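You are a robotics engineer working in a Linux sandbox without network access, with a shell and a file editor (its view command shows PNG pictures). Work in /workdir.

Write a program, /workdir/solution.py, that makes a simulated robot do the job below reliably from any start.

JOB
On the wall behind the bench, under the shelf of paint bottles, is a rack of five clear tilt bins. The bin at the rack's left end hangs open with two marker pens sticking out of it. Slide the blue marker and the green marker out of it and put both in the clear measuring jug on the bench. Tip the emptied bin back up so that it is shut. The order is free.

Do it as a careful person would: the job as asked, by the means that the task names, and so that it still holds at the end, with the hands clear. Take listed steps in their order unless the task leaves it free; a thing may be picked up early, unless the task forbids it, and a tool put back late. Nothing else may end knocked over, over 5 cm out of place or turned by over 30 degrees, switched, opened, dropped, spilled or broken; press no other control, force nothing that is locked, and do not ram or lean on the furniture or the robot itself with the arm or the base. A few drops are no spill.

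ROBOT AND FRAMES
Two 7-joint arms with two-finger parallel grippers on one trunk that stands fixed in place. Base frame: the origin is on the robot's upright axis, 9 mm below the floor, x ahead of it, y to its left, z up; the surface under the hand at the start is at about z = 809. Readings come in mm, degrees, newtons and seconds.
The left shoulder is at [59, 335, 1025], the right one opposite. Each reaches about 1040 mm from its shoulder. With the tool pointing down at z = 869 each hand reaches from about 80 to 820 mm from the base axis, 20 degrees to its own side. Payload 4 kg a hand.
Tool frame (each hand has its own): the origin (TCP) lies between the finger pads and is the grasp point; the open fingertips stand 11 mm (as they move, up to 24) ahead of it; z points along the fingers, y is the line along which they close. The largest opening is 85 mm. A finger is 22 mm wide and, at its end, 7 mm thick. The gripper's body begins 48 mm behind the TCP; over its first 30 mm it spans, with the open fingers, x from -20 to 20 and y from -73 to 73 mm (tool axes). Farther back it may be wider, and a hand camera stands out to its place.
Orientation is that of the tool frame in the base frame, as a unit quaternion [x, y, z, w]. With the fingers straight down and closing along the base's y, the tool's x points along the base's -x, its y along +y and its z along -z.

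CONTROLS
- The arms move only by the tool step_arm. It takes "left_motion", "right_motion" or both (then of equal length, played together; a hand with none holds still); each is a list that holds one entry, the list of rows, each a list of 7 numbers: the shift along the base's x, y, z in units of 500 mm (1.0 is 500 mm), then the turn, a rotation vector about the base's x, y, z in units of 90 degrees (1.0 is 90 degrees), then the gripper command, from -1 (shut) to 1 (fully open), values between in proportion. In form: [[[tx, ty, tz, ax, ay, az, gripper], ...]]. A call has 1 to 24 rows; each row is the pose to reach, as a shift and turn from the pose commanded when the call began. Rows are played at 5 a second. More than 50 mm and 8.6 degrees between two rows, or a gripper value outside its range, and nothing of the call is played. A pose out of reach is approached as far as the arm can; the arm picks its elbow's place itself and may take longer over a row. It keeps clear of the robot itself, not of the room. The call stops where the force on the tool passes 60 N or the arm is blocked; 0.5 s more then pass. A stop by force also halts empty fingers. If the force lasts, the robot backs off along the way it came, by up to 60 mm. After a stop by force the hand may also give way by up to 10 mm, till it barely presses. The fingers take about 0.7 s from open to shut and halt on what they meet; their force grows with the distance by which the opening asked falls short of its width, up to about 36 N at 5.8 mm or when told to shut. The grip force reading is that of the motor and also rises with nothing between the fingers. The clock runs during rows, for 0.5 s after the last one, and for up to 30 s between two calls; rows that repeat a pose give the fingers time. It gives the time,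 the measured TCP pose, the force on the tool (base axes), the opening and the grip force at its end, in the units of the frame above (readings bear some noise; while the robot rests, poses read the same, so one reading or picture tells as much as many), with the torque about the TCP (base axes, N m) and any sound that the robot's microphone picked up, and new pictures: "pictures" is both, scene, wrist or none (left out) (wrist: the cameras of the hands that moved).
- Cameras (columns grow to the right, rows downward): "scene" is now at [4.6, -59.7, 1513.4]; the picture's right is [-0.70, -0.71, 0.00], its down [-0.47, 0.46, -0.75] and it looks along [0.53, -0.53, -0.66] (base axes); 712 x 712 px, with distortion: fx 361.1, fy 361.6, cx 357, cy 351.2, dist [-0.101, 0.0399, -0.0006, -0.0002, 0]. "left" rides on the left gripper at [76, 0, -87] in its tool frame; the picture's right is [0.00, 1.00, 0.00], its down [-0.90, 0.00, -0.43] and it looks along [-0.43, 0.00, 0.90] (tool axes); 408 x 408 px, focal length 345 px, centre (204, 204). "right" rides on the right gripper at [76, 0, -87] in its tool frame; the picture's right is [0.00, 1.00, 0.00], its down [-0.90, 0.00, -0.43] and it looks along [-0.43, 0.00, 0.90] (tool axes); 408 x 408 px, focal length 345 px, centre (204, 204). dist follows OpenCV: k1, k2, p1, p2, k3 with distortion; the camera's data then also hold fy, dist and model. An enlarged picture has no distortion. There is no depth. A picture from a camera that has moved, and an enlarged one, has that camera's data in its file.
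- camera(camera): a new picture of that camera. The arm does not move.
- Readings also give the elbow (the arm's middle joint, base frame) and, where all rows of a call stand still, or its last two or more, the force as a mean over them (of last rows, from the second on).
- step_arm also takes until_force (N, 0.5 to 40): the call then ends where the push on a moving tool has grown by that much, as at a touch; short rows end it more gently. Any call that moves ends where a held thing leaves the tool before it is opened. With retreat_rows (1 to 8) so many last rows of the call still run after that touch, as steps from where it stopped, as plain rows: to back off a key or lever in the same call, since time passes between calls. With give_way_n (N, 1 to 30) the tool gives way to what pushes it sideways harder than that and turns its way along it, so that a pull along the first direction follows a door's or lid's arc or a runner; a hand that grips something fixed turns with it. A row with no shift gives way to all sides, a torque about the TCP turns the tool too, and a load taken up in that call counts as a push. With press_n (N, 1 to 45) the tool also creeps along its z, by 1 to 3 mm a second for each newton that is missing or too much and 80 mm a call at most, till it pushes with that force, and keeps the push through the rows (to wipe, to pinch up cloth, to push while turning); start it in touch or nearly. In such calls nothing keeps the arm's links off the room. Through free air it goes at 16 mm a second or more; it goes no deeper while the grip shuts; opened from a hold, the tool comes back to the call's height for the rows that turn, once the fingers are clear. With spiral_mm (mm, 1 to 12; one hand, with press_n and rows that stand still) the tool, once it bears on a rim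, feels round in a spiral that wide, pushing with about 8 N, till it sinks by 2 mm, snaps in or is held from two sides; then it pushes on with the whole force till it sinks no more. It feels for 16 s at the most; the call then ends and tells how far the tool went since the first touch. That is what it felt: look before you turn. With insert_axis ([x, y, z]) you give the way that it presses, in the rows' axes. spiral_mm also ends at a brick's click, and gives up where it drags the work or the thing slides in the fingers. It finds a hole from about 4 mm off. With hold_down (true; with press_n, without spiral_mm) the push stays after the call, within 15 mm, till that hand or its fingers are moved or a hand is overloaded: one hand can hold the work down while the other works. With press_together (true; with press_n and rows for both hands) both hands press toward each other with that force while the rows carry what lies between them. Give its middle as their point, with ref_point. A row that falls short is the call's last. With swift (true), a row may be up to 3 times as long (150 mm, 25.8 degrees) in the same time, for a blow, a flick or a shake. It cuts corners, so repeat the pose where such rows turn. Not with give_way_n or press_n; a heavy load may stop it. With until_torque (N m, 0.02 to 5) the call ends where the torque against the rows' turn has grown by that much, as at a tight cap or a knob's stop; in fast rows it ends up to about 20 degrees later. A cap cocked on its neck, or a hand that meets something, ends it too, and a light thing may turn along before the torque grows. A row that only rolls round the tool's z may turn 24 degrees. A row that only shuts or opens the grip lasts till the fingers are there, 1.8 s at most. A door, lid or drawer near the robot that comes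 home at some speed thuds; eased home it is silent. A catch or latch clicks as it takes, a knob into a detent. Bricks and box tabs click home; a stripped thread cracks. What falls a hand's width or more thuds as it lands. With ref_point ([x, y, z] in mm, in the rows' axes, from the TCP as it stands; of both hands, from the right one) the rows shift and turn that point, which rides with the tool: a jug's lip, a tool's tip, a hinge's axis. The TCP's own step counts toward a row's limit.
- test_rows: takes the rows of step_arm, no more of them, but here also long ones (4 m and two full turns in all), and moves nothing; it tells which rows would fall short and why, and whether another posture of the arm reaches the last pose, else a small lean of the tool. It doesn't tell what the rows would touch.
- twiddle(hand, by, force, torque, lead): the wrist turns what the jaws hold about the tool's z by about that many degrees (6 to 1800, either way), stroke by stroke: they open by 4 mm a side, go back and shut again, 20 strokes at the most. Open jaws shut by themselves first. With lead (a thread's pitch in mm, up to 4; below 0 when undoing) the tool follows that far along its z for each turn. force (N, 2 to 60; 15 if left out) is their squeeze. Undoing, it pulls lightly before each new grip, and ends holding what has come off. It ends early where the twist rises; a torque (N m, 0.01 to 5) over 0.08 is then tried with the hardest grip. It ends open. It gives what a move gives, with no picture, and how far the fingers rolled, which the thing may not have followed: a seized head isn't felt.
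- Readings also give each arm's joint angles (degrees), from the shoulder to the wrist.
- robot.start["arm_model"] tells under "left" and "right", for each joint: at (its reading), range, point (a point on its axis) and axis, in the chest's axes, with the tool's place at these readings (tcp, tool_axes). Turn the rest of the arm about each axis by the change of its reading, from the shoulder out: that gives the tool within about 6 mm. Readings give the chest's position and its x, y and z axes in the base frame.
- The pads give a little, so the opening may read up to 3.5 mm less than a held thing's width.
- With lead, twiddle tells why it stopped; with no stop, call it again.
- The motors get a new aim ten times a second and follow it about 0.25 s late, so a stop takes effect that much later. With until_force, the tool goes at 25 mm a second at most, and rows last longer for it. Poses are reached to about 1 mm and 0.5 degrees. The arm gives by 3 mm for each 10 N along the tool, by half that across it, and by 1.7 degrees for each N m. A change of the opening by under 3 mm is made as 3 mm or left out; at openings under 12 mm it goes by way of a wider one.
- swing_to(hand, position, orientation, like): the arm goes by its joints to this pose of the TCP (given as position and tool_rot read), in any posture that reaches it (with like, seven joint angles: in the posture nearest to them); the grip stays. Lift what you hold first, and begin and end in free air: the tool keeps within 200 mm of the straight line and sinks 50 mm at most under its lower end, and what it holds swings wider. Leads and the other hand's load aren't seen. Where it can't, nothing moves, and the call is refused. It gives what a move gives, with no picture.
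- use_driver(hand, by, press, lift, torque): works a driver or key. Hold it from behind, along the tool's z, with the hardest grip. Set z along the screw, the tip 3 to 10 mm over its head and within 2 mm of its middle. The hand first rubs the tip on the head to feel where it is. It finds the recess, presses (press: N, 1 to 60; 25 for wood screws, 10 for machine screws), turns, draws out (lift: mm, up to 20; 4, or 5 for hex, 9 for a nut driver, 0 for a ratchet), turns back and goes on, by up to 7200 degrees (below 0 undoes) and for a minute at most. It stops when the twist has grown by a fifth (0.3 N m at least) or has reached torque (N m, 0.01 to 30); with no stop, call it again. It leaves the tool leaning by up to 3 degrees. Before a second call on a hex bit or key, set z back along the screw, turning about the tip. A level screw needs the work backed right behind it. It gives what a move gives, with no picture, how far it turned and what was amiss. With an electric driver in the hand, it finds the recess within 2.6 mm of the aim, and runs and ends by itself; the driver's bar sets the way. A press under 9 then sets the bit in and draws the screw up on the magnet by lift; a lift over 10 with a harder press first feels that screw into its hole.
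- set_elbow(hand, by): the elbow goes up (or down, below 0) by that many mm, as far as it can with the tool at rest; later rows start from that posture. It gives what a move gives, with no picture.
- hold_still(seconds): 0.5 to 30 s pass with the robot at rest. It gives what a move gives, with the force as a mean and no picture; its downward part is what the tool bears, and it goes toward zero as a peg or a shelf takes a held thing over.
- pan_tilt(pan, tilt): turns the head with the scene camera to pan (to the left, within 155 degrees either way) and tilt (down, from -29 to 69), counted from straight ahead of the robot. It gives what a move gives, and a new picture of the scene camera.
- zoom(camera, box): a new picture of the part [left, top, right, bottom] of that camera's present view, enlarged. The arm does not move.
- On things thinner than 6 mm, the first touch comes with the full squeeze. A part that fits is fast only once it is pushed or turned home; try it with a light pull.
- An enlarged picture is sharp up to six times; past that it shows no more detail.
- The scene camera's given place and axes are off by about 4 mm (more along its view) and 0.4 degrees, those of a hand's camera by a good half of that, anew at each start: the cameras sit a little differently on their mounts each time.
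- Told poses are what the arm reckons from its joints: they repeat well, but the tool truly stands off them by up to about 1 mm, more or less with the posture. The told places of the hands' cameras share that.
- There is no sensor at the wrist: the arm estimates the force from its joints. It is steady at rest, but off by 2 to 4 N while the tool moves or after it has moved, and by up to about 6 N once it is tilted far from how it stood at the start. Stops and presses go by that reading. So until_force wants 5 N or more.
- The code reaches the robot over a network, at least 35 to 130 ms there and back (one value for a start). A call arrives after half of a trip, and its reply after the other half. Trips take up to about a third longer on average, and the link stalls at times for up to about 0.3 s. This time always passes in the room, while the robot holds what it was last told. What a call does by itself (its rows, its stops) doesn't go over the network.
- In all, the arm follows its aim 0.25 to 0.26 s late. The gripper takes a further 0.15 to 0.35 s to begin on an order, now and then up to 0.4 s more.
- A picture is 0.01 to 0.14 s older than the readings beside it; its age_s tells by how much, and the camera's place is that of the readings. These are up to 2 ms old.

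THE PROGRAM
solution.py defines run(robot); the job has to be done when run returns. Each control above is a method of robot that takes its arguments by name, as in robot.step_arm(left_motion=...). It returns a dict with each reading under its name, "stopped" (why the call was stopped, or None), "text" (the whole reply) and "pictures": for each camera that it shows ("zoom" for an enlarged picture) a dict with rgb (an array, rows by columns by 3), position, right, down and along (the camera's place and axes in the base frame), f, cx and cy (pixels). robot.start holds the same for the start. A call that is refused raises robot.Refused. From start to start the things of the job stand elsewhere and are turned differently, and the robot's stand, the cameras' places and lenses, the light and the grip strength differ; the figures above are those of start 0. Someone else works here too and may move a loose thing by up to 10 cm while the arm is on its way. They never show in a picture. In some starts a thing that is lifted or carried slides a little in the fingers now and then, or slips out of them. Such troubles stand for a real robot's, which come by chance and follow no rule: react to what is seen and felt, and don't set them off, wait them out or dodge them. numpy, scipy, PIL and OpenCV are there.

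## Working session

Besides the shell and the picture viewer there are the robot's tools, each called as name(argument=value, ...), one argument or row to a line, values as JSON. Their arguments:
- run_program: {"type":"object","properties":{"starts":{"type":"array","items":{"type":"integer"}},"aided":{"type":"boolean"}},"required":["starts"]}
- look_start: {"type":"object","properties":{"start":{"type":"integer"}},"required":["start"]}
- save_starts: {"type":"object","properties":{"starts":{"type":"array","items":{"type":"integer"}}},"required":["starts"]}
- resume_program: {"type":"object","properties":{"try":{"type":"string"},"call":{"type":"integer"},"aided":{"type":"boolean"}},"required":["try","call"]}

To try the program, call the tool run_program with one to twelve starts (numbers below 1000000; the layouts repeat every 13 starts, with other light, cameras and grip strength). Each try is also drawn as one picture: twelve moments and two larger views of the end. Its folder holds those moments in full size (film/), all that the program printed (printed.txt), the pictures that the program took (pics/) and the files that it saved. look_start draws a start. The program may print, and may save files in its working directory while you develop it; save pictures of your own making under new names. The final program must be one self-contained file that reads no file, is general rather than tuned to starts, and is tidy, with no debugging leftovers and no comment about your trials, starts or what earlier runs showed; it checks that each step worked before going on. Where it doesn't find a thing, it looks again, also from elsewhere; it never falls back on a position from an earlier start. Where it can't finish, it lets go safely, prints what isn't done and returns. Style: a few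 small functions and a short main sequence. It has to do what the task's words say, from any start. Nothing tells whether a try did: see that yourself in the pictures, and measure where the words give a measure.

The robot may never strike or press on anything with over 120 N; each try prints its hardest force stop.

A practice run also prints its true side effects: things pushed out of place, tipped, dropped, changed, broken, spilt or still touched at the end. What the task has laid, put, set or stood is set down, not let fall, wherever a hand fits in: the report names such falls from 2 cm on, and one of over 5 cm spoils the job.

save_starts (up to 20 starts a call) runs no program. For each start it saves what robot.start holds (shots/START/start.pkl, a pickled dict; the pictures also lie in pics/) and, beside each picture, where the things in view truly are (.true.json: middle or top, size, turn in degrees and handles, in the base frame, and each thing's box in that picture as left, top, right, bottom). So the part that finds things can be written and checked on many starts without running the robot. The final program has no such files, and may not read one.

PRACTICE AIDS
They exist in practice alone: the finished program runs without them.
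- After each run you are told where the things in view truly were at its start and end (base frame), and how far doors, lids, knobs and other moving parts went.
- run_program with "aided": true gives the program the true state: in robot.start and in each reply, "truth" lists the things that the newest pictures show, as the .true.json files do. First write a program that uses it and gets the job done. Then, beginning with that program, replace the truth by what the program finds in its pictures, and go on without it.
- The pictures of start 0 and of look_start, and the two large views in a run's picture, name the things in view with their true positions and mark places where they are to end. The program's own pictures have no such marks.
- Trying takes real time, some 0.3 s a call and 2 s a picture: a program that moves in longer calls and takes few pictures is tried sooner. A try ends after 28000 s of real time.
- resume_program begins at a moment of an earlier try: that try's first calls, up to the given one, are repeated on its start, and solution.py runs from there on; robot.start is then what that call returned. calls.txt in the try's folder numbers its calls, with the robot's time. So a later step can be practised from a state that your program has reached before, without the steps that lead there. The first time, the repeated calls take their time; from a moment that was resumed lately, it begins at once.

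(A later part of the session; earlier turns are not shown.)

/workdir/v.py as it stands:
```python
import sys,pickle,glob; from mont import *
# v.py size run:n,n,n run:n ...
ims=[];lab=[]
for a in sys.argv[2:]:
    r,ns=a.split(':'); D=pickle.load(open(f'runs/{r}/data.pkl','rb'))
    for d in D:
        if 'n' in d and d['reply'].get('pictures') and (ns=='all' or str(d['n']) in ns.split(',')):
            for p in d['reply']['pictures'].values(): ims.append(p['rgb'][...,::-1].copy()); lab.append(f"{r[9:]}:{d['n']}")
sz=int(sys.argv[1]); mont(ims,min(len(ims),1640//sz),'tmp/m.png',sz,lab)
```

run_program(
  starts=[26,28,32,33,35,38,42,23],
  aided=true,
)

```text
start 26: the program ran to its end; ended at 182 s after 153 calls; force stops 0; side effects: none; picture: runs/018_start26/film.png
truly, at the start (base frame, mm): marker pen middle [864.0, -487.0, 1172.0], turned -50.0 degrees; measuring jug middle [663.0, -216.0, 876.0], turned -148.0 degrees; marker pen middle [826.0, -519.0, 1172.0], turned -50.0 degrees; first confetti bin middle [868.0, -531.0, 1151.0], turned to 38.0 degrees (shut 0.0, open 38.0); drying cabinet start key middle [495.0, -533.0, 903.0], slid to -0.0 (shut 0.0, open 4.0); wet watercolor card middle [437.0, -280.0, 804.0], turned -140.0 degrees; drying cabinet door middle [633.0, -411.0, 924.0], turned to 0.0 degrees (shut 0.0, open 115.0); filled resin mold middle [214.0, -466.0, 809.0], turned -51.0 degrees; drying cabinet middle [696.0, -539.0, 923.0], turned -140.0 degrees
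truly, at the end (base frame, mm): marker pen middle [782.0, -409.0, 1051.0], turned -122.0 degrees; measuring jug middle [663.0, -216.0, 876.0], turned -148.0 degrees; marker pen middle [684.0, -459.0, 1051.0], turned 71.0 degrees; first confetti bin middle [868.0, -531.0, 1151.0], turned to 38.0 degrees (shut 0.0, open 38.0); glitter jar middle [886.0, -549.0, 1388.0], turned -155.0 degrees; glitter jar middle [837.0, -588.0, 1388.0], turned -160.0 degrees; acrylic paint bottle middle [968.0, -481.0, 1413.0], turned -139.0 degrees; glitter jar middle [790.0, -630.0, 1388.0], turned -152.0 degrees; acrylic paint bottle middle [1002.0, -452.0, 1413.0], turned -128.0 degrees; mica jar middle [815.0, -623.0, 1136.0], turned -157.0 degrees; first mica bin middle [790.0, -632.0, 1145.0], turned to -0.0 degrees (shut 0.0, open 38.0); acrylic paint bottle middle [1037.0, -422.0, 1413.0], turned -146.0 degrees; glitter jar middle [743.0, -669.0, 1388.0], turned -144.0 degrees; mica jar middle [776.0, -655.0, 1136.0], turned -143.0 degrees; acrylic paint bottle middle [1072.0, -390.0, 1413.0], turned -157.0 degrees; flock jar middle [719.0, -703.0, 1136.0], turned -148.0 degrees
truly, parts that move: first confetti bin turns from 0 (shut) to 38 (open) degrees: 38 at the start, 36.4 to 38 on the way, 38 at the end; drying cabinet start key slides from 0 (shut) to 4 (open) mm: -0 at the start, -0 to -0 on the way, -0 at the end; drying cabinet door turns from 0 (shut) to 115 (open) degrees: 0 at the start, 0 to 0 on the way, 0 at the end; first sand bin turns from 0 (shut) to 38 (open) degrees: -0 at the start, -0 to -0 on the way, -0 at the end; resin lamp start key slides from 0 (shut) to 4 (open) mm: -0 at the start, -0 to -0 on the way, -0 at the end; first chalk bin turns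 from 0 (shut) to 38 (open) degrees: -0 at the start, -0 to -0 on the way, -0 at the end; resin lamp tray slides from 0 (shut) to 105 (open) mm: 0 at the start, 0 to 0 on the way, 0 at the end; first mica bin turns from 0 (shut) to 38 (open) degrees: -0 at the start, -0 to -0 on the way, -0 at the end
Stopped: it found no way there; nothing moved.
Not done: the blue marker is not in the jug.
Not done: the green marker is not in the jug.
Not done: the bin is not shut.

start 28: the program ran to its end; ended at 147 s after 125 calls; force stops 0; side effects: marker on the floor; marker was dropped, not set down; picture: runs/018_start28/film.png
truly, at the start (base frame, mm): measuring jug middle [210.0, -604.0, 882.0], turned -95.0 degrees; first confetti bin middle [181.0, -981.0, 1157.0], turned to 38.0 degrees (shut 0.0, open 38.0); drying cabinet door middle [96.0, -731.0, 930.0], turned to 0.0 degrees (shut 0.0, open 115.0); drying cabinet start key middle [-88.0, -723.0, 909.0], slid to -0.0 (shut 0.0, open 4.0); drying cabinet middle [52.0, -867.0, 929.0], turned 176.0 degrees; first mica bin middle [55.0, -1000.0, 1151.0], turned to -0.0 degrees (shut 0.0, open 38.0); first flock bin middle [-70.0, -991.0, 1151.0], turned to -0.0 degrees (shut 0.0, open 38.0); flock jar middle [-46.0, -1001.0, 1142.0], turned 168.0 degrees; flock jar middle [-96.0, -998.0, 1142.0], turned 155.0 degrees; wet watercolor card middle [45.0, -501.0, 810.0], turned 176.0 degrees; sand jar middle [-170.0, -992.0, 1142.0], turned 174.0 degrees; first sand bin middle [-195.0, -982.0, 1151.0], turned to -0.0 degrees (shut 0.0, open 38.0); glitter jar middle [-5.0, -993.0, 1394.0], turned 172.0 degrees; sand jar middle [-220.0, -989.0, 1142.0], turned -164.0 degrees; mug press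 clamp lever middle [412.0, -908.0, 984.0], turned to 0.0 degrees (shut 0.0, open 50.0)
truly, at the end (base frame, mm): marker pen middle [377.0, -314.0, 17.0], turned -131.0 degrees; measuring jug middle [209.0, -602.0, 882.0], turned -96.0 degrees; marker pen middle [207.0, -590.0, 878.0], turned 14.0 degrees; first confetti bin middle [179.0, -1009.0, 1151.0], turned to -0.0 degrees (shut 0.0, open 38.0); glitter jar middle [182.0, -1006.0, 1394.0], turned 161.0 degrees; first mica bin middle [55.0, -1000.0, 1151.0], turned to -0.0 degrees (shut 0.0, open 38.0); mica jar middle [79.0, -1010.0, 1142.0], turned 159.0 degrees; glitter jar middle [119.0, -1000.0, 1394.0], turned 156.0 degrees; mica jar middle [29.0, -1007.0, 1142.0], turned 173.0 degrees; glitter jar middle [56.0, -998.0, 1394.0], turned 164.0 degrees; acrylic paint bottle middle [288.0, -1014.0, 1419.0], turned 177.0 degrees; acrylic paint bottle middle [332.0, -1017.0, 1419.0], turned -172.0 degrees; glitter jar middle [-5.0, -993.0, 1394.0], turned 172.0 degrees; flock jar middle [-46.0, -1001.0, 1142.0], turned 168.0 degrees; drying cabinet door middle [96.0, -731.0, 930.0], turned to 0.0 degrees (shut 0.0, open 115.0); first flock bin middle [-70.0, -991.0, 1151.0], turned to -0.0 degrees (shut 0.0, open 38.0)
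truly, parts that move: first confetti bin turns from 0 (shut) to 38 (open) degrees: 38 at the start, -0 to 38 on the way, -0 at the end; drying cabinet door turns from 0 (shut) to 115 (open) degrees: 0 at the start, 0 to 0 on the way, 0 at the end; drying cabinet start key slides from 0 (shut) to 4 (open) mm: -0 at the start, -0 to -0 on the way, -0 at the end; first mica bin turns from 0 (shut) to 38 (open) degrees: -0 at the start, -0 to -0 on the way, -0 at the end; first flock bin turns from 0 (shut) to 38 (open) degrees: -0 at the start, -0 to -0 on the way, -0 at the end; first sand bin turns from 0 (shut) to 38 (open) degrees: -0 at the start, -0 to -0 on the way, -0 at the end; mug press clamp lever turns from 0 (shut) to 50 (open) degrees: 0 at the start, 0 to 0 on the way, 0 at the end; mug press power switch turns from 0 (shut) to 40 (open) degrees: -0 at the start, -0 to -0 on the way, -0 at the end
Not done: the blue marker is not in the jug.

start 32: the program ran to its end; ended at 226 s after 154 calls; force stops 0; side effects: marker was dropped, not set down; picture: runs/018_start32/film.png
truly, at the start (base frame, mm): measuring jug middle [454.0, -288.0, 872.0], turned 40.0 degrees; drying cabinet door middle [454.0, -486.0, 920.0], turned to 0.0 degrees (shut 0.0, open 115.0); wet watercolor card middle [254.0, -361.0, 800.0], turned -138.0 degrees; drying cabinet middle [520.0, -613.0, 919.0], turned -139.0 degrees; misprinted card middle [509.0, -136.0, 800.0], turned -139.0 degrees; first mica bin middle [617.0, -703.0, 1141.0], turned to -0.0 degrees (shut 0.0, open 38.0)
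truly, at the end (base frame, mm): marker pen middle [448.0, -289.0, 869.0], turned -53.0 degrees; measuring jug middle [453.0, -289.0, 872.0], turned 40.0 degrees; marker pen middle [413.0, -283.0, 878.0], turned 163.0 degrees; first confetti bin middle [711.0, -621.0, 1141.0], turned to -0.0 degrees (shut 0.0, open 38.0); glitter jar middle [711.0, -617.0, 1384.0], turned -153.0 degrees; first mica bin middle [617.0, -703.0, 1141.0], turned to -0.0 degrees (shut 0.0, open 38.0); mica jar middle [642.0, -694.0, 1132.0], turned -155.0 degrees; glitter jar middle [663.0, -658.0, 1384.0], turned -159.0 degrees; mica jar middle [604.0, -727.0, 1132.0], turned -141.0 degrees; glitter jar middle [617.0, -701.0, 1384.0], turned -150.0 degrees; acrylic paint bottle middle [791.0, -547.0, 1409.0], turned -138.0 degrees; glitter jar middle [571.0, -741.0, 1384.0], turned -143.0 degrees; acrylic paint bottle middle [824.0, -517.0, 1409.0], turned -127.0 degrees; flock jar middle [548.0, -776.0, 1132.0], turned -146.0 degrees; drying cabinet door middle [454.0, -486.0, 920.0], turned to 0.0 degrees (shut 0.0, open 115.0); first flock bin middle [523.0, -786.0, 1141.0], turned to -0.0 degrees (shut 0.0, open 38.0)
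truly, parts that move: drying cabinet door turns from 0 (shut) to 115 (open) degrees: 0 at the start, 0 to 0 on the way, 0 at the end; first mica bin turns from 0 (shut) to 38 (open) degrees: -0 at the start, -0 to -0 on the way, -0 at the end; first chalk bin turns from 0 (shut) to 38 (open) degrees: -0 at the start, -0 to -0 on the way, -0 at the end; first flock bin turns from 0 (shut) to 38 (open) degrees: -0 at the start, -0 to -0 on the way, -0 at the end; first confetti bin turns from 0 (shut) to 38 (open) degrees: 38 at the start, -0 to 38 on the way, -0 at the end; first sand bin turns from 0 (shut) to 38 (open) degrees: -0 at the start, -0 to -0 on the way, -0 at the end; resin lamp start key slides from 0 (shut) to 4 (open) mm: -0 at the start, -0 to -0 on the way, -0 at the end; drying cabinet start key slides from 0 (shut) to 4 (open) mm: -0 at the start, -0 to -0 on the way, -0 at the end

start 33: the program ran to its end; ended at 248 s after 168 calls; force stops 0; side effects: none; picture: runs/018_start33/film.png
truly, at the start (base frame, mm): marker pen middle [716.0, 265.0, 1178.0], turned 6.0 degrees; measuring jug middle [419.0, 378.0, 882.0], turned 108.0 degrees; marker pen middle [721.0, 215.0, 1178.0], turned 6.0 degrees; first confetti bin middle [754.0, 244.0, 1157.0], turned to 38.0 degrees (shut 0.0, open 38.0); filled resin mold middle [343.0, -360.0, 815.0], turned -1.0 degrees; filled resin mold middle [333.0, -261.0, 815.0], turned 5.0 degrees; mug press clamp lever middle [643.0, 459.0, 984.0], turned to 0.0 degrees (shut 0.0, open 50.0); drying cabinet door middle [523.0, 117.0, 930.0], turned to 0.0 degrees (shut 0.0, open 115.0); misprinted card middle [270.0, 366.0, 810.0], turned -84.0 degrees; battery pack middle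 [457.0, -490.0, 840.0], turned -74.0 degrees; wrapped mug blank middle [254.0, 535.0, 857.0], turned -84.0 degrees; mug press power switch middle [642.0, 414.0, 866.0], turned to -0.0 degrees (shut 0.0, open 40.0); drying cabinet start key middle [546.0, -66.0, 909.0], slid to -0.0 (shut 0.0, open 4.0); resin lamp start key middle [694.0, -305.0, 903.0], slid to -0.0 (shut 0.0, open 4.0); mug press middle [630.0, 533.0, 869.0], turned -84.0 degrees; resin lamp tray middle [691.0, -265.0, 834.0], slid to 0.0 (shut 0.0, open 105.0)
truly, at the end (base frame, mm): marker pen middle [393.0, 346.0, 885.0], turned 45.0 degrees; measuring jug middle [406.0, 367.0, 882.0], turned 108.0 degrees; marker pen middle [402.0, 361.0, 885.0], turned 45.0 degrees; first confetti bin middle [782.0, 246.0, 1151.0], turned to -0.0 degrees (shut 0.0, open 38.0); glitter jar middle [779.0, 249.0, 1394.0], turned -99.0 degrees; first mica bin middle [794.0, 122.0, 1151.0], turned to -0.0 degrees (shut 0.0, open 38.0); mica jar middle [801.0, 148.0, 1142.0], turned -101.0 degrees; glitter jar middle [784.0, 186.0, 1394.0], turned -105.0 degrees; mica jar middle [806.0, 98.0, 1142.0], turned -87.0 degrees; glitter jar middle [793.0, 123.0, 1394.0], turned -96.0 degrees; acrylic paint bottle middle [769.0, 354.0, 1419.0], turned -84.0 degrees; acrylic paint bottle middle [763.0, 399.0, 1419.0], turned -72.0 degrees; glitter jar middle [798.0, 63.0, 1394.0], turned -89.0 degrees; flock jar middle [813.0, 23.0, 1142.0], turned -92.0 degrees; drying cabinet door middle [523.0, 117.0, 930.0], turned to 0.0 degrees (shut 0.0, open 115.0); acrylic paint bottle middle [759.0, 445.0, 1419.0], turned -90.0 degrees
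truly, parts that move: first confetti bin turns from 0 (shut) to 38 (open) degrees: 38 at the start, -0 to 38 on the way, -0 at the end; mug press clamp lever turns from 0 (shut) to 50 (open) degrees: 0 at the start, 0 to 0 on the way, 0 at the end; drying cabinet door turns from 0 (shut) to 115 (open) degrees: 0 at the start, 0 to 0 on the way, 0 at the end; mug press power switch turns from 0 (shut) to 40 (open) degrees: -0 at the start, -0 to -0 on the way, -0 at the end; drying cabinet start key slides from 0 (shut) to 4 (open) mm: -0 at the start, -0 to -0 on the way, -0 at the end; resin lamp start key slides from 0 (shut) to 4 (open) mm: -0 at the start, -0 to -0 on the way, -0 at the end; resin lamp tray slides from 0 (shut) to 105 (open) mm: 0 at the start, 0 to 0 on the way, 0 at the end; heat press heat dial turns from 0 (shut) to 180 (open) degrees: 0 at the start, 0 to 0 on the way, 0 at the end

start 35: the program ran to its end; ended at 206 s after 170 calls; force stops 0; side effects: marker is still touched; marker was dropped, not set down; picture: runs/018_start35/film.png
truly, at the start (base frame, mm): marker pen middle [771.0, 46.0, 1159.0], turned -7.0 degrees; measuring jug middle [484.0, 230.0, 863.0], turned 101.0 degrees; marker pen middle [765.0, -4.0, 1159.0], turned -7.0 degrees; first confetti bin middle [804.0, 17.0, 1138.0], turned to 38.0 degrees (shut 0.0, open 38.0); drying cabinet start key middle [535.0, -241.0, 890.0], slid to -0.0 (shut 0.0, open 4.0); first sand bin middle [788.0, -359.0, 1132.0], turned to -0.0 degrees (shut 0.0, open 38.0); sand jar middle [794.0, -385.0, 1123.0], turned -76.0 degrees; sand jar middle [800.0, -335.0, 1123.0], turned -99.0 degrees; wrapped mug blank middle [378.0, 409.0, 838.0], turned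 -97.0 degrees; first chalk bin middle [774.0, -483.0, 1132.0], turned to -0.0 degrees (shut 0.0, open 38.0); chalk jar middle [786.0, -459.0, 1123.0], turned -73.0 degrees; flock jar middle [809.0, -261.0, 1123.0], turned -117.0 degrees; first flock bin middle [803.0, -235.0, 1132.0], turned to -0.0 degrees (shut 0.0, open 38.0); resin lamp start key middle [628.0, -506.0, 884.0], slid to -0.0 (shut 0.0, open 4.0); drying cabinet middle [685.0, -108.0, 910.0], turned -97.0 degrees; flock jar middle [815.0, -211.0, 1123.0], turned -104.0 degrees
truly, at the end (base frame, mm): marker pen middle [478.0, 222.0, 862.0], turned 64.0 degrees; measuring jug middle [484.0, 230.0, 863.0], turned 101.0 degrees; marker pen middle [67.0, 44.0, 748.0], turned -23.0 degrees; first confetti bin middle [832.0, 14.0, 1132.0], turned to -0.0 degrees (shut 0.0, open 38.0); glitter jar middle [830.0, 16.0, 1375.0], turned -112.0 degrees; mica jar middle [829.0, -87.0, 1123.0], turned -113.0 degrees; first mica bin middle [817.0, -111.0, 1132.0], turned to -0.0 degrees (shut 0.0, open 38.0); glitter jar middle [821.0, -46.0, 1375.0], turned -117.0 degrees; mica jar middle [823.0, -136.0, 1123.0], turned -99.0 degrees; glitter jar middle [816.0, -109.0, 1375.0], turned -108.0 degrees; acrylic paint bottle middle [842.0, 122.0, 1400.0], turned -96.0 degrees; acrylic paint bottle middle [846.0, 166.0, 1400.0], turned -85.0 degrees; glitter jar middle [808.0, -169.0, 1375.0], turned -101.0 degrees; flock jar middle [815.0, -211.0, 1123.0], turned -104.0 degrees; drying cabinet door middle [551.0, -58.0, 911.0], turned to 0.0 degrees (shut 0.0, open 115.0); acrylic paint bottle middle [852.0, 212.0, 1400.0], turned -102.0 degrees
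truly, parts that move: first confetti bin turns from 0 (shut) to 38 (open) degrees: 38 at the start, -0 to 38 on the way, -0 at the end; drying cabinet start key slides from 0 (shut) to 4 (open) mm: -0 at the start, -0 to -0 on the way, -0 at the end; first sand bin turns from 0 (shut) to 38 (open) degrees: -0 at the start, -0 to -0 on the way, -0 at the end; first chalk bin turns from 0 (shut) to 38 (open) degrees: -0 at the start, -0 to -0 on the way, -0 at the end; first flock bin turns from 0 (shut) to 38 (open) degrees: -0 at the start, -0 to -0 on the way, -0 at the end; resin lamp start key slides from 0 (shut) to 4 (open) mm: -0 at the start, -0 to -0 on the way, -0 at the end; first mica bin turns from 0 (shut) to 38 (open) degrees: -0 at the start, -0 to -0 on the way, -0 at the end; drying cabinet door turns from 0 (shut) to 115 (open) degrees: 0 at the start, 0 to 0 on the way, 0 at the end
Not done: the green marker is not in the jug.

start 38: the program ran to its end; ended at 159 s after 100 calls; force stops 0; side effects: none; picture: runs/018_start38/film.png
truly, at the start (base frame, mm): marker pen middle [690.0, -654.0, 1163.0], turned -7.0 degrees; measuring jug middle [406.0, -463.0, 867.0], turned -118.0 degrees; marker pen middle [684.0, -704.0, 1163.0], turned -7.0 degrees; first confetti bin middle [722.0, -683.0, 1143.0], turned to 38.0 degrees (shut 0.0, open 38.0); heat press top platen middle [637.0, 72.0, 898.0], turned to -0.8 degrees (shut 0.0, open 62.0); heat press middle [680.0, 19.0, 860.0], turned -97.0 degrees; heat press power switch middle [694.0, -86.0, 889.0], turned to -0.0 degrees (shut 0.0, open 40.0); wet watercolor card middle [237.0, -798.0, 795.0], turned -97.0 degrees; heat press plug middle [881.0, -128.0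, 925.0], turned -97.0 degrees; heat press heat dial middle [606.0, -96.0, 893.0], turned to 0.0 degrees (shut 0.0, open 180.0); drying cabinet door middle [469.0, -758.0, 915.0], turned to 0.0 degrees (shut 0.0, open 115.0); misprinted card middle [276.0, -460.0, 795.0], turned -97.0 degrees; heat press cord middle [821.0, -114.0, 819.0]; acrylic paint bottle middle [809.0, -167.0, 1405.0], turned -104.0 degrees
truly, at the end (base frame, mm): marker pen middle [337.0, -574.0, 802.0], turned -97.0 degrees; measuring jug middle [407.0, -463.0, 867.0], turned -119.0 degrees; marker pen middle [684.0, -704.0, 1163.0], turned -7.0 degrees; first confetti bin middle [722.0, -683.0, 1143.0], turned to 38.0 degrees (shut 0.0, open 38.0); heat press top platen middle [637.0, 72.0, 898.0], turned to -0.8 degrees (shut 0.0, open 62.0); heat press middle [680.0, 19.0, 860.0], turned -97.0 degrees; drying cabinet door middle [469.0, -758.0, 915.0], turned to 0.0 degrees (shut 0.0, open 115.0); misprinted card middle [276.0, -460.0, 795.0], turned -97.0 degrees; heat press power switch middle [694.0, -86.0, 889.0], turned to -0.0 degrees (shut 0.0, open 40.0); heat press plug middle [881.0, -128.0, 925.0], turned -97.0 degrees; heat press heat dial middle [606.0, -96.0, 893.0], turned to 0.0 degrees (shut 0.0, open 180.0); wrapped mug blank middle [296.0, -291.0, 843.0], turned -97.0 degrees; acrylic paint bottle middle [813.0, -121.0, 1405.0], turned -95.0 degrees; wet watercolor card middle [237.0, -798.0, 795.0], turned -97.0 degrees; mug press clamp lever middle [660.0, -449.0, 970.0], turned to 0.0 degrees (shut 0.0, open 50.0); heat press cord middle [821.0, -114.0, 819.0]
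truly, parts that move: first confetti bin turns from 0 (shut) to 38 (open) degrees: 38 at the start, 38 to 38 on the way, 38 at the end; heat press top platen turns from 0 (shut) to 62 (open) degrees: -0.8 at the start, -0.8 to -0.8 on the way, -0.8 at the end; heat press power switch turns from 0 (shut) to 40 (open) degrees: -0 at the start, -0 to -0 on the way, -0 at the end; heat press heat dial turns from 0 (shut) to 180 (open) degrees: 0 at the start, 0 to 0 on the way, 0 at the end; drying cabinet door turns from 0 (shut) to 115 (open) degrees: 0 at the start, 0 to 0 on the way, 0 at the end; drying cabinet start key slides from 0 (shut) to 4 (open) mm: -0 at the start, -0 to -0 on the way, -0 at the end; first mica bin turns from 0 (shut) to 38 (open) degrees: -0 at the start, -0 to -0 on the way, -0 at the end; first flock bin turns from 0 (shut) to 38 (open) degrees: -0 at the start, -0 to -0 on the way, -0 at the end
Stopped: the marker does not go down into the jug.
Not done: the blue marker is not in the jug.
Not done: the green marker is not in the jug.
Not done: the bin is not shut.

start 42: the program ran to its end; ended at 196 s after 131 calls; force stops 0; side effects: none; picture: runs/018_start42/film.png
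truly, at the start (base frame, mm): marker pen middle [854.0, -93.0, 1165.0], turned 3.0 degrees; measuring jug middle [469.0, -152.0, 869.0], turned 75.0 degrees; marker pen middle [857.0, -143.0, 1165.0], turned 3.0 degrees; first confetti bin middle [891.0, -116.0, 1144.0], turned to 38.0 degrees (shut 0.0, open 38.0); wrapped mug blank middle [404.0, 196.0, 844.0], turned -87.0 degrees; misprinted card middle [396.0, 326.0, 797.0], turned -87.0 degrees; wet watercolor card middle [433.0, -313.0, 797.0], turned -87.0 degrees; drying cabinet door middle [655.0, -233.0, 917.0], turned to 0.0 degrees (shut 0.0, open 115.0); coaster blank middle [385.0, 505.0, 798.0], turned 1.0 degrees; drying cabinet start key middle [671.0, -417.0, 896.0], slid to -0.0 (shut 0.0, open 4.0); heat press heat dial middle [674.0, 442.0, 894.0], turned to 0.0 degrees (shut 0.0, open 180.0); filled resin mold middle [450.0, -603.0, 802.0], turned 3.0 degrees
truly, at the end (base frame, mm): marker pen middle [451.0, -155.0, 871.0], turned -177.0 degrees; measuring jug middle [469.0, -152.0, 869.0], turned 75.0 degrees; marker pen middle [455.0, -178.0, 869.0], turned -7.0 degrees; first confetti bin middle [919.0, -115.0, 1138.0], turned to -0.0 degrees (shut 0.0, open 38.0); glitter jar middle [917.0, -112.0, 1381.0], turned -102.0 degrees; first mica bin middle [926.0, -239.0, 1138.0], turned to -0.0 degrees (shut 0.0, open 38.0); mica jar middle [934.0, -214.0, 1129.0], turned -103.0 degrees; glitter jar middle [919.0, -175.0, 1381.0], turned -107.0 degrees; mica jar middle [937.0, -264.0, 1129.0], turned -90.0 degrees; glitter jar middle [925.0, -238.0, 1381.0], turned -98.0 degrees; acrylic paint bottle middle [911.0, -6.0, 1406.0], turned -86.0 degrees; acrylic paint bottle middle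 [907.0, 38.0, 1406.0], turned -75.0 degrees; glitter jar middle [927.0, -299.0, 1381.0], turned -91.0 degrees; flock jar middle [941.0, -339.0, 1129.0], turned -94.0 degrees; drying cabinet door middle [655.0, -233.0, 917.0], turned to 0.0 degrees (shut 0.0, open 115.0); acrylic paint bottle middle [905.0, 85.0, 1406.0], turned -92.0 degrees
truly, parts that move: first confetti bin turns from 0 (shut) to 38 (open) degrees: 38 at the start, -0 to 38 on the way, -0 at the end; drying cabinet door turns from 0 (shut) to 115 (open) degrees: 0 at the start, 0 to 0 on the way, 0 at the end; drying cabinet start key slides from 0 (shut) to 4 (open) mm: -0 at the start, -0 to -0 on the way, -0 at the end; heat press heat dial turns from 0 (shut) to 180 (open) degrees: 0 at the start, 0 to 0 on the way, 0 at the end; first mica bin turns from 0 (shut) to 38 (open) degrees: -0 at the start, -0 to -0 on the way, -0 at the end; first flock bin turns from 0 (shut) to 38 (open) degrees: -0 at the start, -0 to -0 on the way, -0 at the end; mug press clamp lever turns from 0 (shut) to 50 (open) degrees: 0 at the start, 0 to 0 on the way, 0 at the end; mug press power switch turns from 0 (shut) to 40 (open) degrees: -0 at the start, -0 to -0 on the way, -0 at the end

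start 23: the program ran to its end; ended at 139 s after 113 calls; force stops 0; side effects: none; picture: runs/018_start23/film.png
truly, at the start (base frame, mm): marker pen middle [628.0, -689.0, 1170.0], turned -45.0 degrees; measuring jug middle [362.0, -502.0, 874.0], turned 146.0 degrees; marker pen middle [593.0, -724.0, 1170.0], turned -45.0 degrees; first confetti bin middle [636.0, -732.0, 1149.0], turned to 38.0 degrees (shut 0.0, open 38.0); drying cabinet start key middle [265.0, -769.0, 901.0], slid to -0.0 (shut 0.0, open 4.0); drying cabinet door middle [391.0, -634.0, 922.0], turned to 0.0 degrees (shut 0.0, open 115.0); wet watercolor card middle [183.0, -523.0, 802.0], turned -135.0 degrees; drying cabinet middle [465.0, -756.0, 921.0], turned -135.0 degrees; filled resin mold middle [-21.0, -729.0, 807.0], turned -45.0 degrees; first flock bin middle [480.0, -929.0, 1143.0], turned to -0.0 degrees (shut 0.0, open 38.0); flock jar middle [469.0, -953.0, 1134.0], turned -155.0 degrees; first sand bin middle [392.0, -1018.0, 1143.0], turned to -0.0 degrees (shut 0.0, open 38.0); flock jar middle [504.0, -918.0, 1134.0], turned -142.0 degrees; sand jar middle [416.0, -1007.0, 1134.0], turned -137.0 degrees; first mica bin middle [568.0, -840.0, 1143.0], turned to -0.0 degrees (shut 0.0, open 38.0); mica jar middle [557.0, -864.0, 1134.0], turned -138.0 degrees
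truly, at the end (base frame, mm): marker pen middle [372.0, -497.0, 875.0], turned -68.0 degrees; measuring jug middle [362.0, -502.0, 874.0], turned 146.0 degrees; marker pen middle [354.0, -509.0, 876.0], turned -62.0 degrees; first confetti bin middle [656.0, -752.0, 1143.0], turned to -0.0 degrees (shut 0.0, open 38.0); glitter jar middle [656.0, -748.0, 1386.0], turned -150.0 degrees; mica jar middle [592.0, -829.0, 1134.0], turned -151.0 degrees; first mica bin middle [568.0, -840.0, 1143.0], turned to -0.0 degrees (shut 0.0, open 38.0); glitter jar middle [611.0, -792.0, 1386.0], turned -155.0 degrees; mica jar middle [557.0, -864.0, 1134.0], turned -138.0 degrees; glitter jar middle [568.0, -838.0, 1386.0], turned -146.0 degrees; acrylic paint bottle middle [731.0, -673.0, 1411.0], turned -134.0 degrees; acrylic paint bottle middle [762.0, -640.0, 1411.0], turned -123.0 degrees; glitter jar middle [524.0, -881.0, 1386.0], turned -139.0 degrees; drying cabinet door middle [391.0, -634.0, 922.0], turned to 0.0 degrees (shut 0.0, open 115.0); flock jar middle [504.0, -918.0, 1134.0], turned -142.0 degrees; acrylic paint bottle middle [794.0, -608.0, 1411.0], turned -140.0 degrees
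truly, parts that move: first confetti bin turns from 0 (shut) to 38 (open) degrees: 38 at the start, -0 to 38 on the way, -0 at the end; drying cabinet start key slides from 0 (shut) to 4 (open) mm: -0 at the start, -0 to -0 on the way, -0 at the end; drying cabinet door turns from 0 (shut) to 115 (open) degrees: 0 at the start, 0 to 0 on the way, 0 at the end; first flock bin turns from 0 (shut) to 38 (open) degrees: -0 at the start, -0 to -0 on the way, -0 at the end; first sand bin turns from 0 (shut) to 38 (open) degrees: -0 at the start, -0 to -0 on the way, -0 at the end; first mica bin turns from 0 (shut) to 38 (open) degrees: -0 at the start, -0 to -0 on the way, -0 at the end; first chalk bin turns from 0 (shut) to 38 (open) degrees: -0 at the start, -0 to -0 on the way, -0 at the end; resin lamp start key slides from 0 (shut) to 4 (open) mm: -0 at the start, -0 to -0 on the way, -0 at the end
```

```bash
cd /workdir
python3 lg.py '018_*' | grep -v -E "raised Slipped|jug \[" | cut -c1-100
```

```text
== 018_start23 yaw -45.8
drop at row 3
  50 stand ['tool(-66,32)'] 4.8 True
  59   < move_marker ['blue'] True
drop at row 3
  96 stand ['tool(-66,32)'] 7.4 True
  105   < move_marker ['green'] True
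== 018_start26 yaw -54.0
drop at row 3
  121   < move_marker ['blue'] False
drop at row 6
  153 153 swing_to REFUSED it found no way there; nothing moved
  153   < caps_in_bin raised Refused('it found no way there; nothing moved')
  153   < move_marker raised Refused('it found no way there; nothing moved')
== 018_start28 yaw 267.0
drop at row 7
  88 fallen []
  88   < move_marker ['blue'] False
drop at row 8
  105   < move_marker ['green'] True
== 018_start32 yaw -49.3
drop at row 7
  59 59 swing_to REFUSED it found no way there; nothing moved
  65 65 swing_to REFUSED it found no way there; nothing moved
  71 71 swing_to REFUSED it found no way there; nothing moved
  77 77 swing_to REFUSED it found no way there; nothing moved
  83 83 swing_to REFUSED it found no way there; nothing moved
  89 89 swing_to REFUSED it found no way there; nothing moved
  95 95 swing_to REFUSED it found no way there; nothing moved
  101 101 swing_to REFUSED it found no way there; nothing moved
  103 103 swing_to r 0 143.0  J  F  gap 85.1
  108 108 swing_to REFUSED it found no way there; nothing moved
  108 fallen [[212, 740, -355], [115, 660, -356]]
  109 grasp ['tool(1,50)']
  120 stand ['tool(-49,-13)'] 2.6 True
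  129   < move_marker ['blue'] True
drop at row 9
  146   < move_marker ['green'] True
== 018_start33 yaw 5.1
drop at row 6
  56 fallen [[-18, 267, -55], [-20, 142, -55]]
  57 grasp ['tool(6,50)']
  67 stand ['tool(45,-17)'] -0.3 True
  76   < move_marker ['blue'] True
drop at row 6
  118 fallen [[25, 267, -55], [25, 142, -55]]
  119 grasp ['tool(5,50)']
  129 stand ['tool(45,-17)'] 2.2 True
  138 stand ['tool(45,-17)'] 24.3 True
  144 stand ['tool(45,-17)'] 0.7 True
  151 stand ['tool(45,-17)'] 0.1 True
  160   < move_marker ['green'] True
== 018_start35 yaw -7.7
drop at row 6
  56 fallen [[-39, 272, -55], [-24, 147, -55]]
  57 grasp ['tool(-15,50)']
  67 stand ['tool(-8,-17)'] 1.9 True
  76   < move_marker ['blue'] True
drop at row 6
  150 fallen []
  150   < move_marker ['green'] False
== 018_start38 yaw -4.6
drop at row 9
  56 fallen [[-78, 460, -295], [-74, 336, -295]]
  59 grasp ['tool(-7,20)']
  71 stand ['tool(45,-43)'] 1.0 True
  78 stand ['tool(45,-43)'] 2.5 True
  85 stand ['tool(45,-43)'] 0.0 True
  92 stand ['tool(45,-43)'] -0.8 True
  94   < stand_in_jug raised Failed('the marker does not go down into the jug')
  100   < put_back [] None
  100   < move_marker raised Failed('the marker does not go down into the jug')
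== 018_start42 yaw 4.1
drop at row 3
  56 fallen [[-26, 83, -55], [-28, 209, -55]]
  57 grasp ['tool(3,50)']
  68 stand ['tool(4,-15)'] -2.0 True
  77   < move_marker ['blue'] True
drop at row 3
  114 stand ['tool(4,32)'] 0.9 True
  123   < move_marker ['green'] True
```

```bash
cd /workdir && sed -n '/DROP/,$p' runs/018_start26/log.txt | grep -v -E "camera|jug_in|^   #" | sed -n '1,3p;12,24p' | cut -c1-170;  tail -8 runs/018_start26/log.txt | grep -v '^   #'| cut -c1-230; echo; sed -n '/^129 /,/^153 /p' runs/018_start33/log.txt | grep -E "jug_in|stopped" | cut -c1-120; grep -E "^   #" runs/018_start33/log.txt | grep -o "'measur', \[[^]]*\]" | uniq -c; python3 v.py 408 018_start26:36,38,146,152 018_start33:126,130,135,145 018_start38:72,79 018_start32:105,107
```

```text
DROP
22 step_arm r 7 42.8 [ 808.6 -415.6 1289.3] J [170 -45 117  35  94  83 -36] F [-0.2, 2.3, -0.2] gap 30.0  
23 step_arm r 2 44.3 [ 796.5 -397.5 1317.2] J [174 -44 117  29  94  86 -32] F [-0.3, 1.5, -1.3] gap 0.0  
  < caps_in_stereo ['blue'] []
36 step_arm r 2 56.0 [ 605.8 -202.5 1130.8] J [147 -34  91  86  62  75 -60] F [0.5, -0.3, 0.0] gap 85.2  
  < is_in_jug ['blue'] False
38 step_arm r 8 58.5 [ 776.2 -392.4 1279.8] J [168 -41 116  39  86  86 -56] F [2.0, 1.7, -1.7] gap 85.2  
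40 step_arm r 2 59.7 [ 731.7 -447.5 1281.2] J [151 -34 110  55  80  82 -60] F [2.6, 0.3, -0.5] gap 85.2  
  < caps_in_stereo ['blue'] [array([ 815. , -480. , 1220.4])]
  < caps_in_bin [] {'blue': array([ 815. , -480. , 1220.4])}
42 test_rows every row is in reach
43 step_arm r 3 61.0 [ 771.9 -419.8 1315. ] J [166 -39 116  40  90  85 -36] F [0.9, 1.4, -1.1] gap 40.0  
44 step_arm r 13 65.5 [ 803.7 -462.9 1247.6] J [158 -43 115  50  91  77 -43] F [1.0, 1.0, -0.6] gap 40.0  stopped in row 10 (right hand): the force on the tool changed by
45 step_arm r 1 66.3 [ 802.7 -461.9 1249.9] J [158 -43 115  50  92  77 -44] F [0.1, 1.8, -1.4] gap 40.0  
46 step_arm r 5 68.6 [ 770.8 -420.7 1314.5] J [165 -39 115  41  91  85 -37] F [0.6, 1.7, 0.6] gap 40.0  
  < take raised Slipped()
  < caps_in_stereo ['green'] [array([ 743.2, -479.2, 1051.2])]
152 step_arm r 3 181.6 [ 785.7 -411.8 1290. ] J [175 -48 105  16  99  93 -41] F [1.1, 1.9, 0.1] gap 85.2  
153 swing_to REFUSED it found no way there; nothing moved
  < caps_in_bin raised Refused('it found no way there; nothing moved')
  < move_marker raised Refused('it found no way there; nothing moved')
cpu 2.708580198

129 step_arm l 19 176.2 [416.9 342.8 951.3] J [-152  -35 -114   98  -34   86    1] F [1.0, 0.7, 0.0] gap 17.7  stopped i
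  < jug_in [] None
  < jug_in [] [416.9 359.5 809.6]
  < jug_in [] [416.9 359.5 809.6]
138 step_arm l 19 192.8 [407.6 329.3 973.4] J [-148  -32 -113   97  -32   87   -2] F [1.2, 1.4, 1.0] gap 17.7  stopped i
  < jug_in [] [416.9 359.5 809.6]
144 step_arm l 20 208.6 [405.8 350.  949.8] J [-152  -35 -114   99  -33   85    3] F [1.2, -0.3, 1.7] gap 17.7  stopped 
  < jug_in [] None
  < jug_in [] [416.9 359.5 809.6]
151 step_arm l 20 226.0 [394.5 352.2 949.2] J [-54  36 -65 101  19  73 -61] F [1.1, 1.0, 1.5] gap 17.7  stopped in row 1
  < jug_in [] [411.9 354.5 809.6]
    128 'measur', [419.0, 378.0, 882.0]
      2 'measur', [414.0, 375.0, 883.0]
     13 'measur', [413.0, 373.0, 882.0]
      7 'measur', [411.0, 373.0, 882.0]
     18 'measur', [406.0, 367.0, 882.0]
```

View /workdir/tmp/m.png

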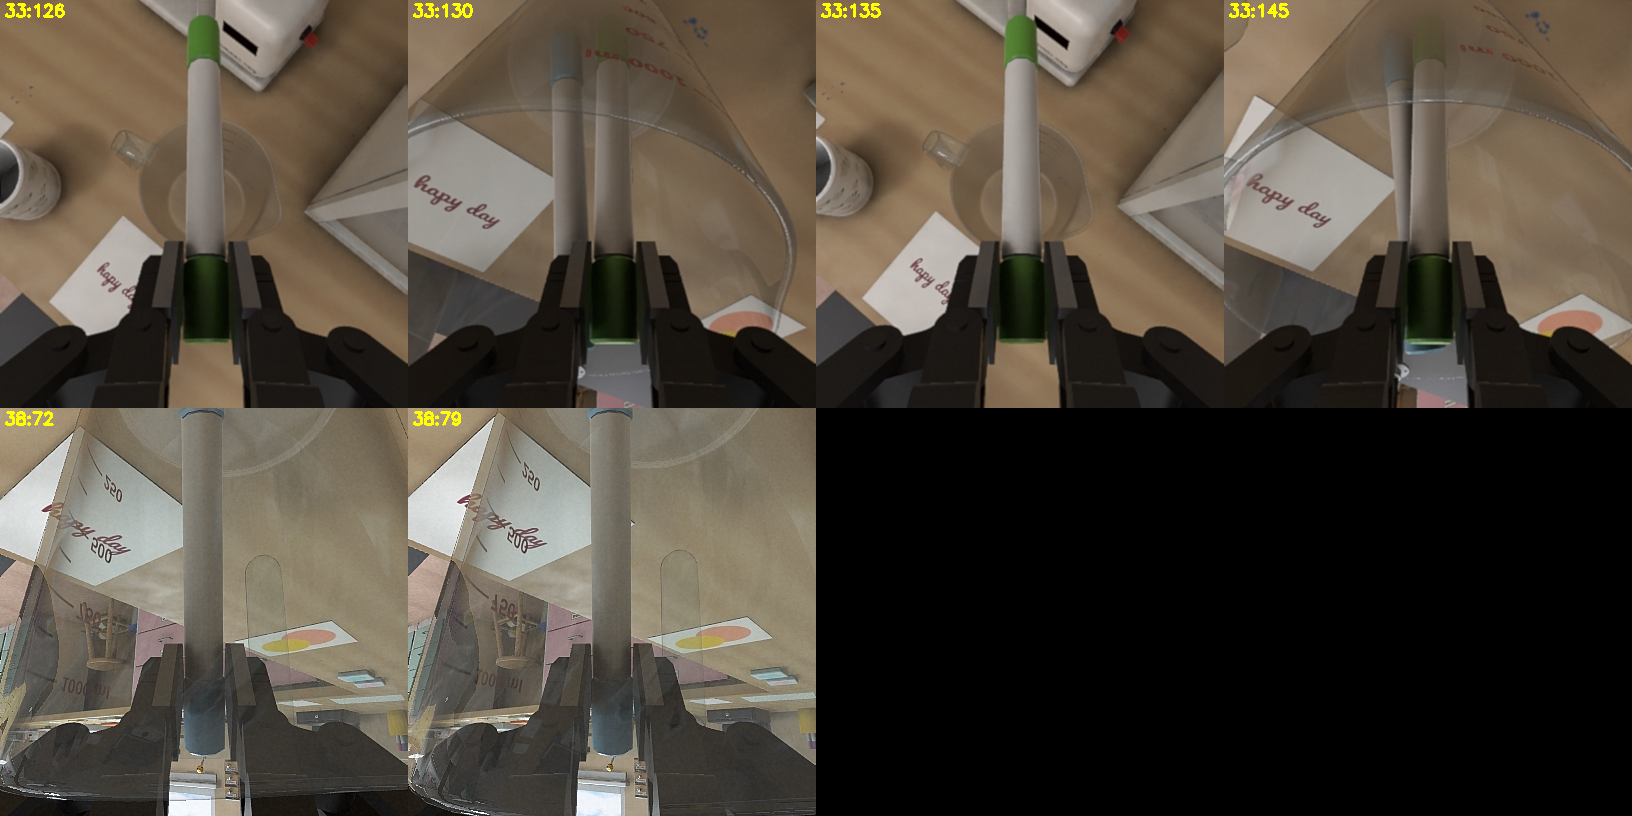

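```bash
cd /workdir && sed -n '1,/DROP/p' runs/018_start26/log.txt | grep -v -E "camera|jug_in|^   #" | cut -c1-150; sed -n '/^12[0-9] /,$p' runs/018_start26/log.txt | grep -E "^(14[4-9]|15.) |stereo" | grep -v camera| cut -c1-150; python3 v.py 408 018_start26:17,39,41,149
```

```text
1 swing_to l 0 8.2 [ 167.7  740.5 1175.1] J [-100    1  -25   84    0   73    0] F [-0.4, 0.4, -0.9] gap 85.2  
2 swing_to r 0 15.6 [ 167.8 -740.8 1175.2] J [ 41 -37  62  86  49  94 -43] F [-1.3, -0.1, -0.3] gap 85.2  
3 pan_tilt
4 zoom
  < spot_rack [] Rack([ 892.9 -551.8 1100.8],-49.8)
5 step_arm r 17 21.2 [ 743.4 -421.5 1275.6] J [154 -34 113  55  77  79 -58] F [0.6, 1.5, -0.4] gap 85.2  
7 step_arm r 2 22.4 [ 791.1 -414.1 1275.9] J [163 -41 116  41  81  80 -52] F [0.7, 2.3, -1.6] gap 85.2  
9 step_arm r 2 24.1 [ 752.9 -469.1 1275.7] J [149 -35 112  54  75  75 -54] F [0.6, 1.8, -0.6] gap 85.2  
  < caps_in_stereo ['blue'] [array([ 840.4, -457.4, 1219.3])]
  < caps_in_stereo ['green'] [array([ 798.8, -487.6, 1225.7])]
  < caps_in_bin [] {'blue': array([ 840.4, -457.4, 1219.3]), 'green': array([ 798.8, -487.6, 1225.7])}
  < find_rack [] (right[0. 0. 1.], Rack([ 867.4 -538.4 1105.3],-54.0))
11 step_arm r 8 27.2 [ 622.1 -203.7 1211.2] J [147 -32  91  70  53  81 -38] F [1.4, -0.6, -0.3] gap 85.2  
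  < find_jug [] [ 675.3 -205.6  801.3]
  < jug faked at [ 705.5 -126.9  801.3]
drop at row 3
13 step_arm r 7 29.7 [ 776.8 -393.2 1280.8] J [168 -40 120  39  82  85 -56] F [-0.7, 2.4, -2.0] gap 85.2  
15 step_arm r 2 30.7 [ 732.1 -446.3 1280.2] J [153 -32 116  55  75  79 -60] F [1.9, 2.2, -0.9] gap 85.2  
  < caps_in_stereo ['blue'] [array([ 839.7, -457.6, 1222.1])]
  < caps_in_bin [] {'blue': array([ 839.7, -457.6, 1222.1])}
17 test_rows every row is in reach
18 step_arm r 3 32.4 [ 796.5 -397.8 1316.8] J [175 -44 118  28  94  86 -32] F [1.1, 0.0, -1.5] gap 40.0  
19 step_arm r 13 38.5 [ 841.6 -461.3 1218. ] J [163 -49 117  43  95  76 -42] F [-0.4, 4.4, 0.4] gap 40.0  stopped in row 13 (right hand): the force on
20 step_arm r 1 39.2 [ 840.4 -460.6 1219. ] J [162 -48 117  44  94  75 -42] F [0.3, 2.3, -0.1] gap 40.0  
21 step_arm r 2 40.8 [ 840.8 -459.6 1219.2] J [162 -48 117  44  94  75 -42] F [0.5, 2.2, -0.9] gap 15.2  
DROP
  < caps_in_stereo ['green'] [array([ 794.5, -485.4, 1224.5]), array([ 964.1, -345.1,  996.2])]
  < caps_in_stereo ['green'] []
  < caps_in_stereo ['green'] []
144 step_arm r 8 173.1 [ 776.5 -391.7 1280.7] J [168 -41 117  38  85  86 -56] F [-0.2, 1.6, -0.3] gap 85.2  
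146 step_arm r 2 174.9 [ 733.  -446.2 1279.4] J [152 -34 111  54  79  81 -60] F [-0.7, 1.3, 0.0] gap 85.2  
  < caps_in_stereo ['green'] [array([ 742.9, -478.7, 1051.7]), array([ 961.8, -345.7, 1000.7])]
148 step_arm r 3 177.0 [ 756.1 -379.  1246.6] J [160 -35 118  71  94  76 -83] F [0.0, 2.0, -0.7] gap 85.2  
150 step_arm r 2 178.8 [ 714.1 -430.7 1244.8] J [147 -28 116  81  90  70 -85] F [0.2, 1.6, -0.2] gap 85.2  
  < caps_in_stereo ['green'] [array([ 743.2, -479.2, 1051.2])]
152 step_arm r 3 181.6 [ 785.7 -411.8 1290. ] J [175 -48 105  16  99  93 -41] F [1.1, 1.9, 0.1] gap 85.2  
153 swing_to REFUSED it found no way there; nothing moved
```

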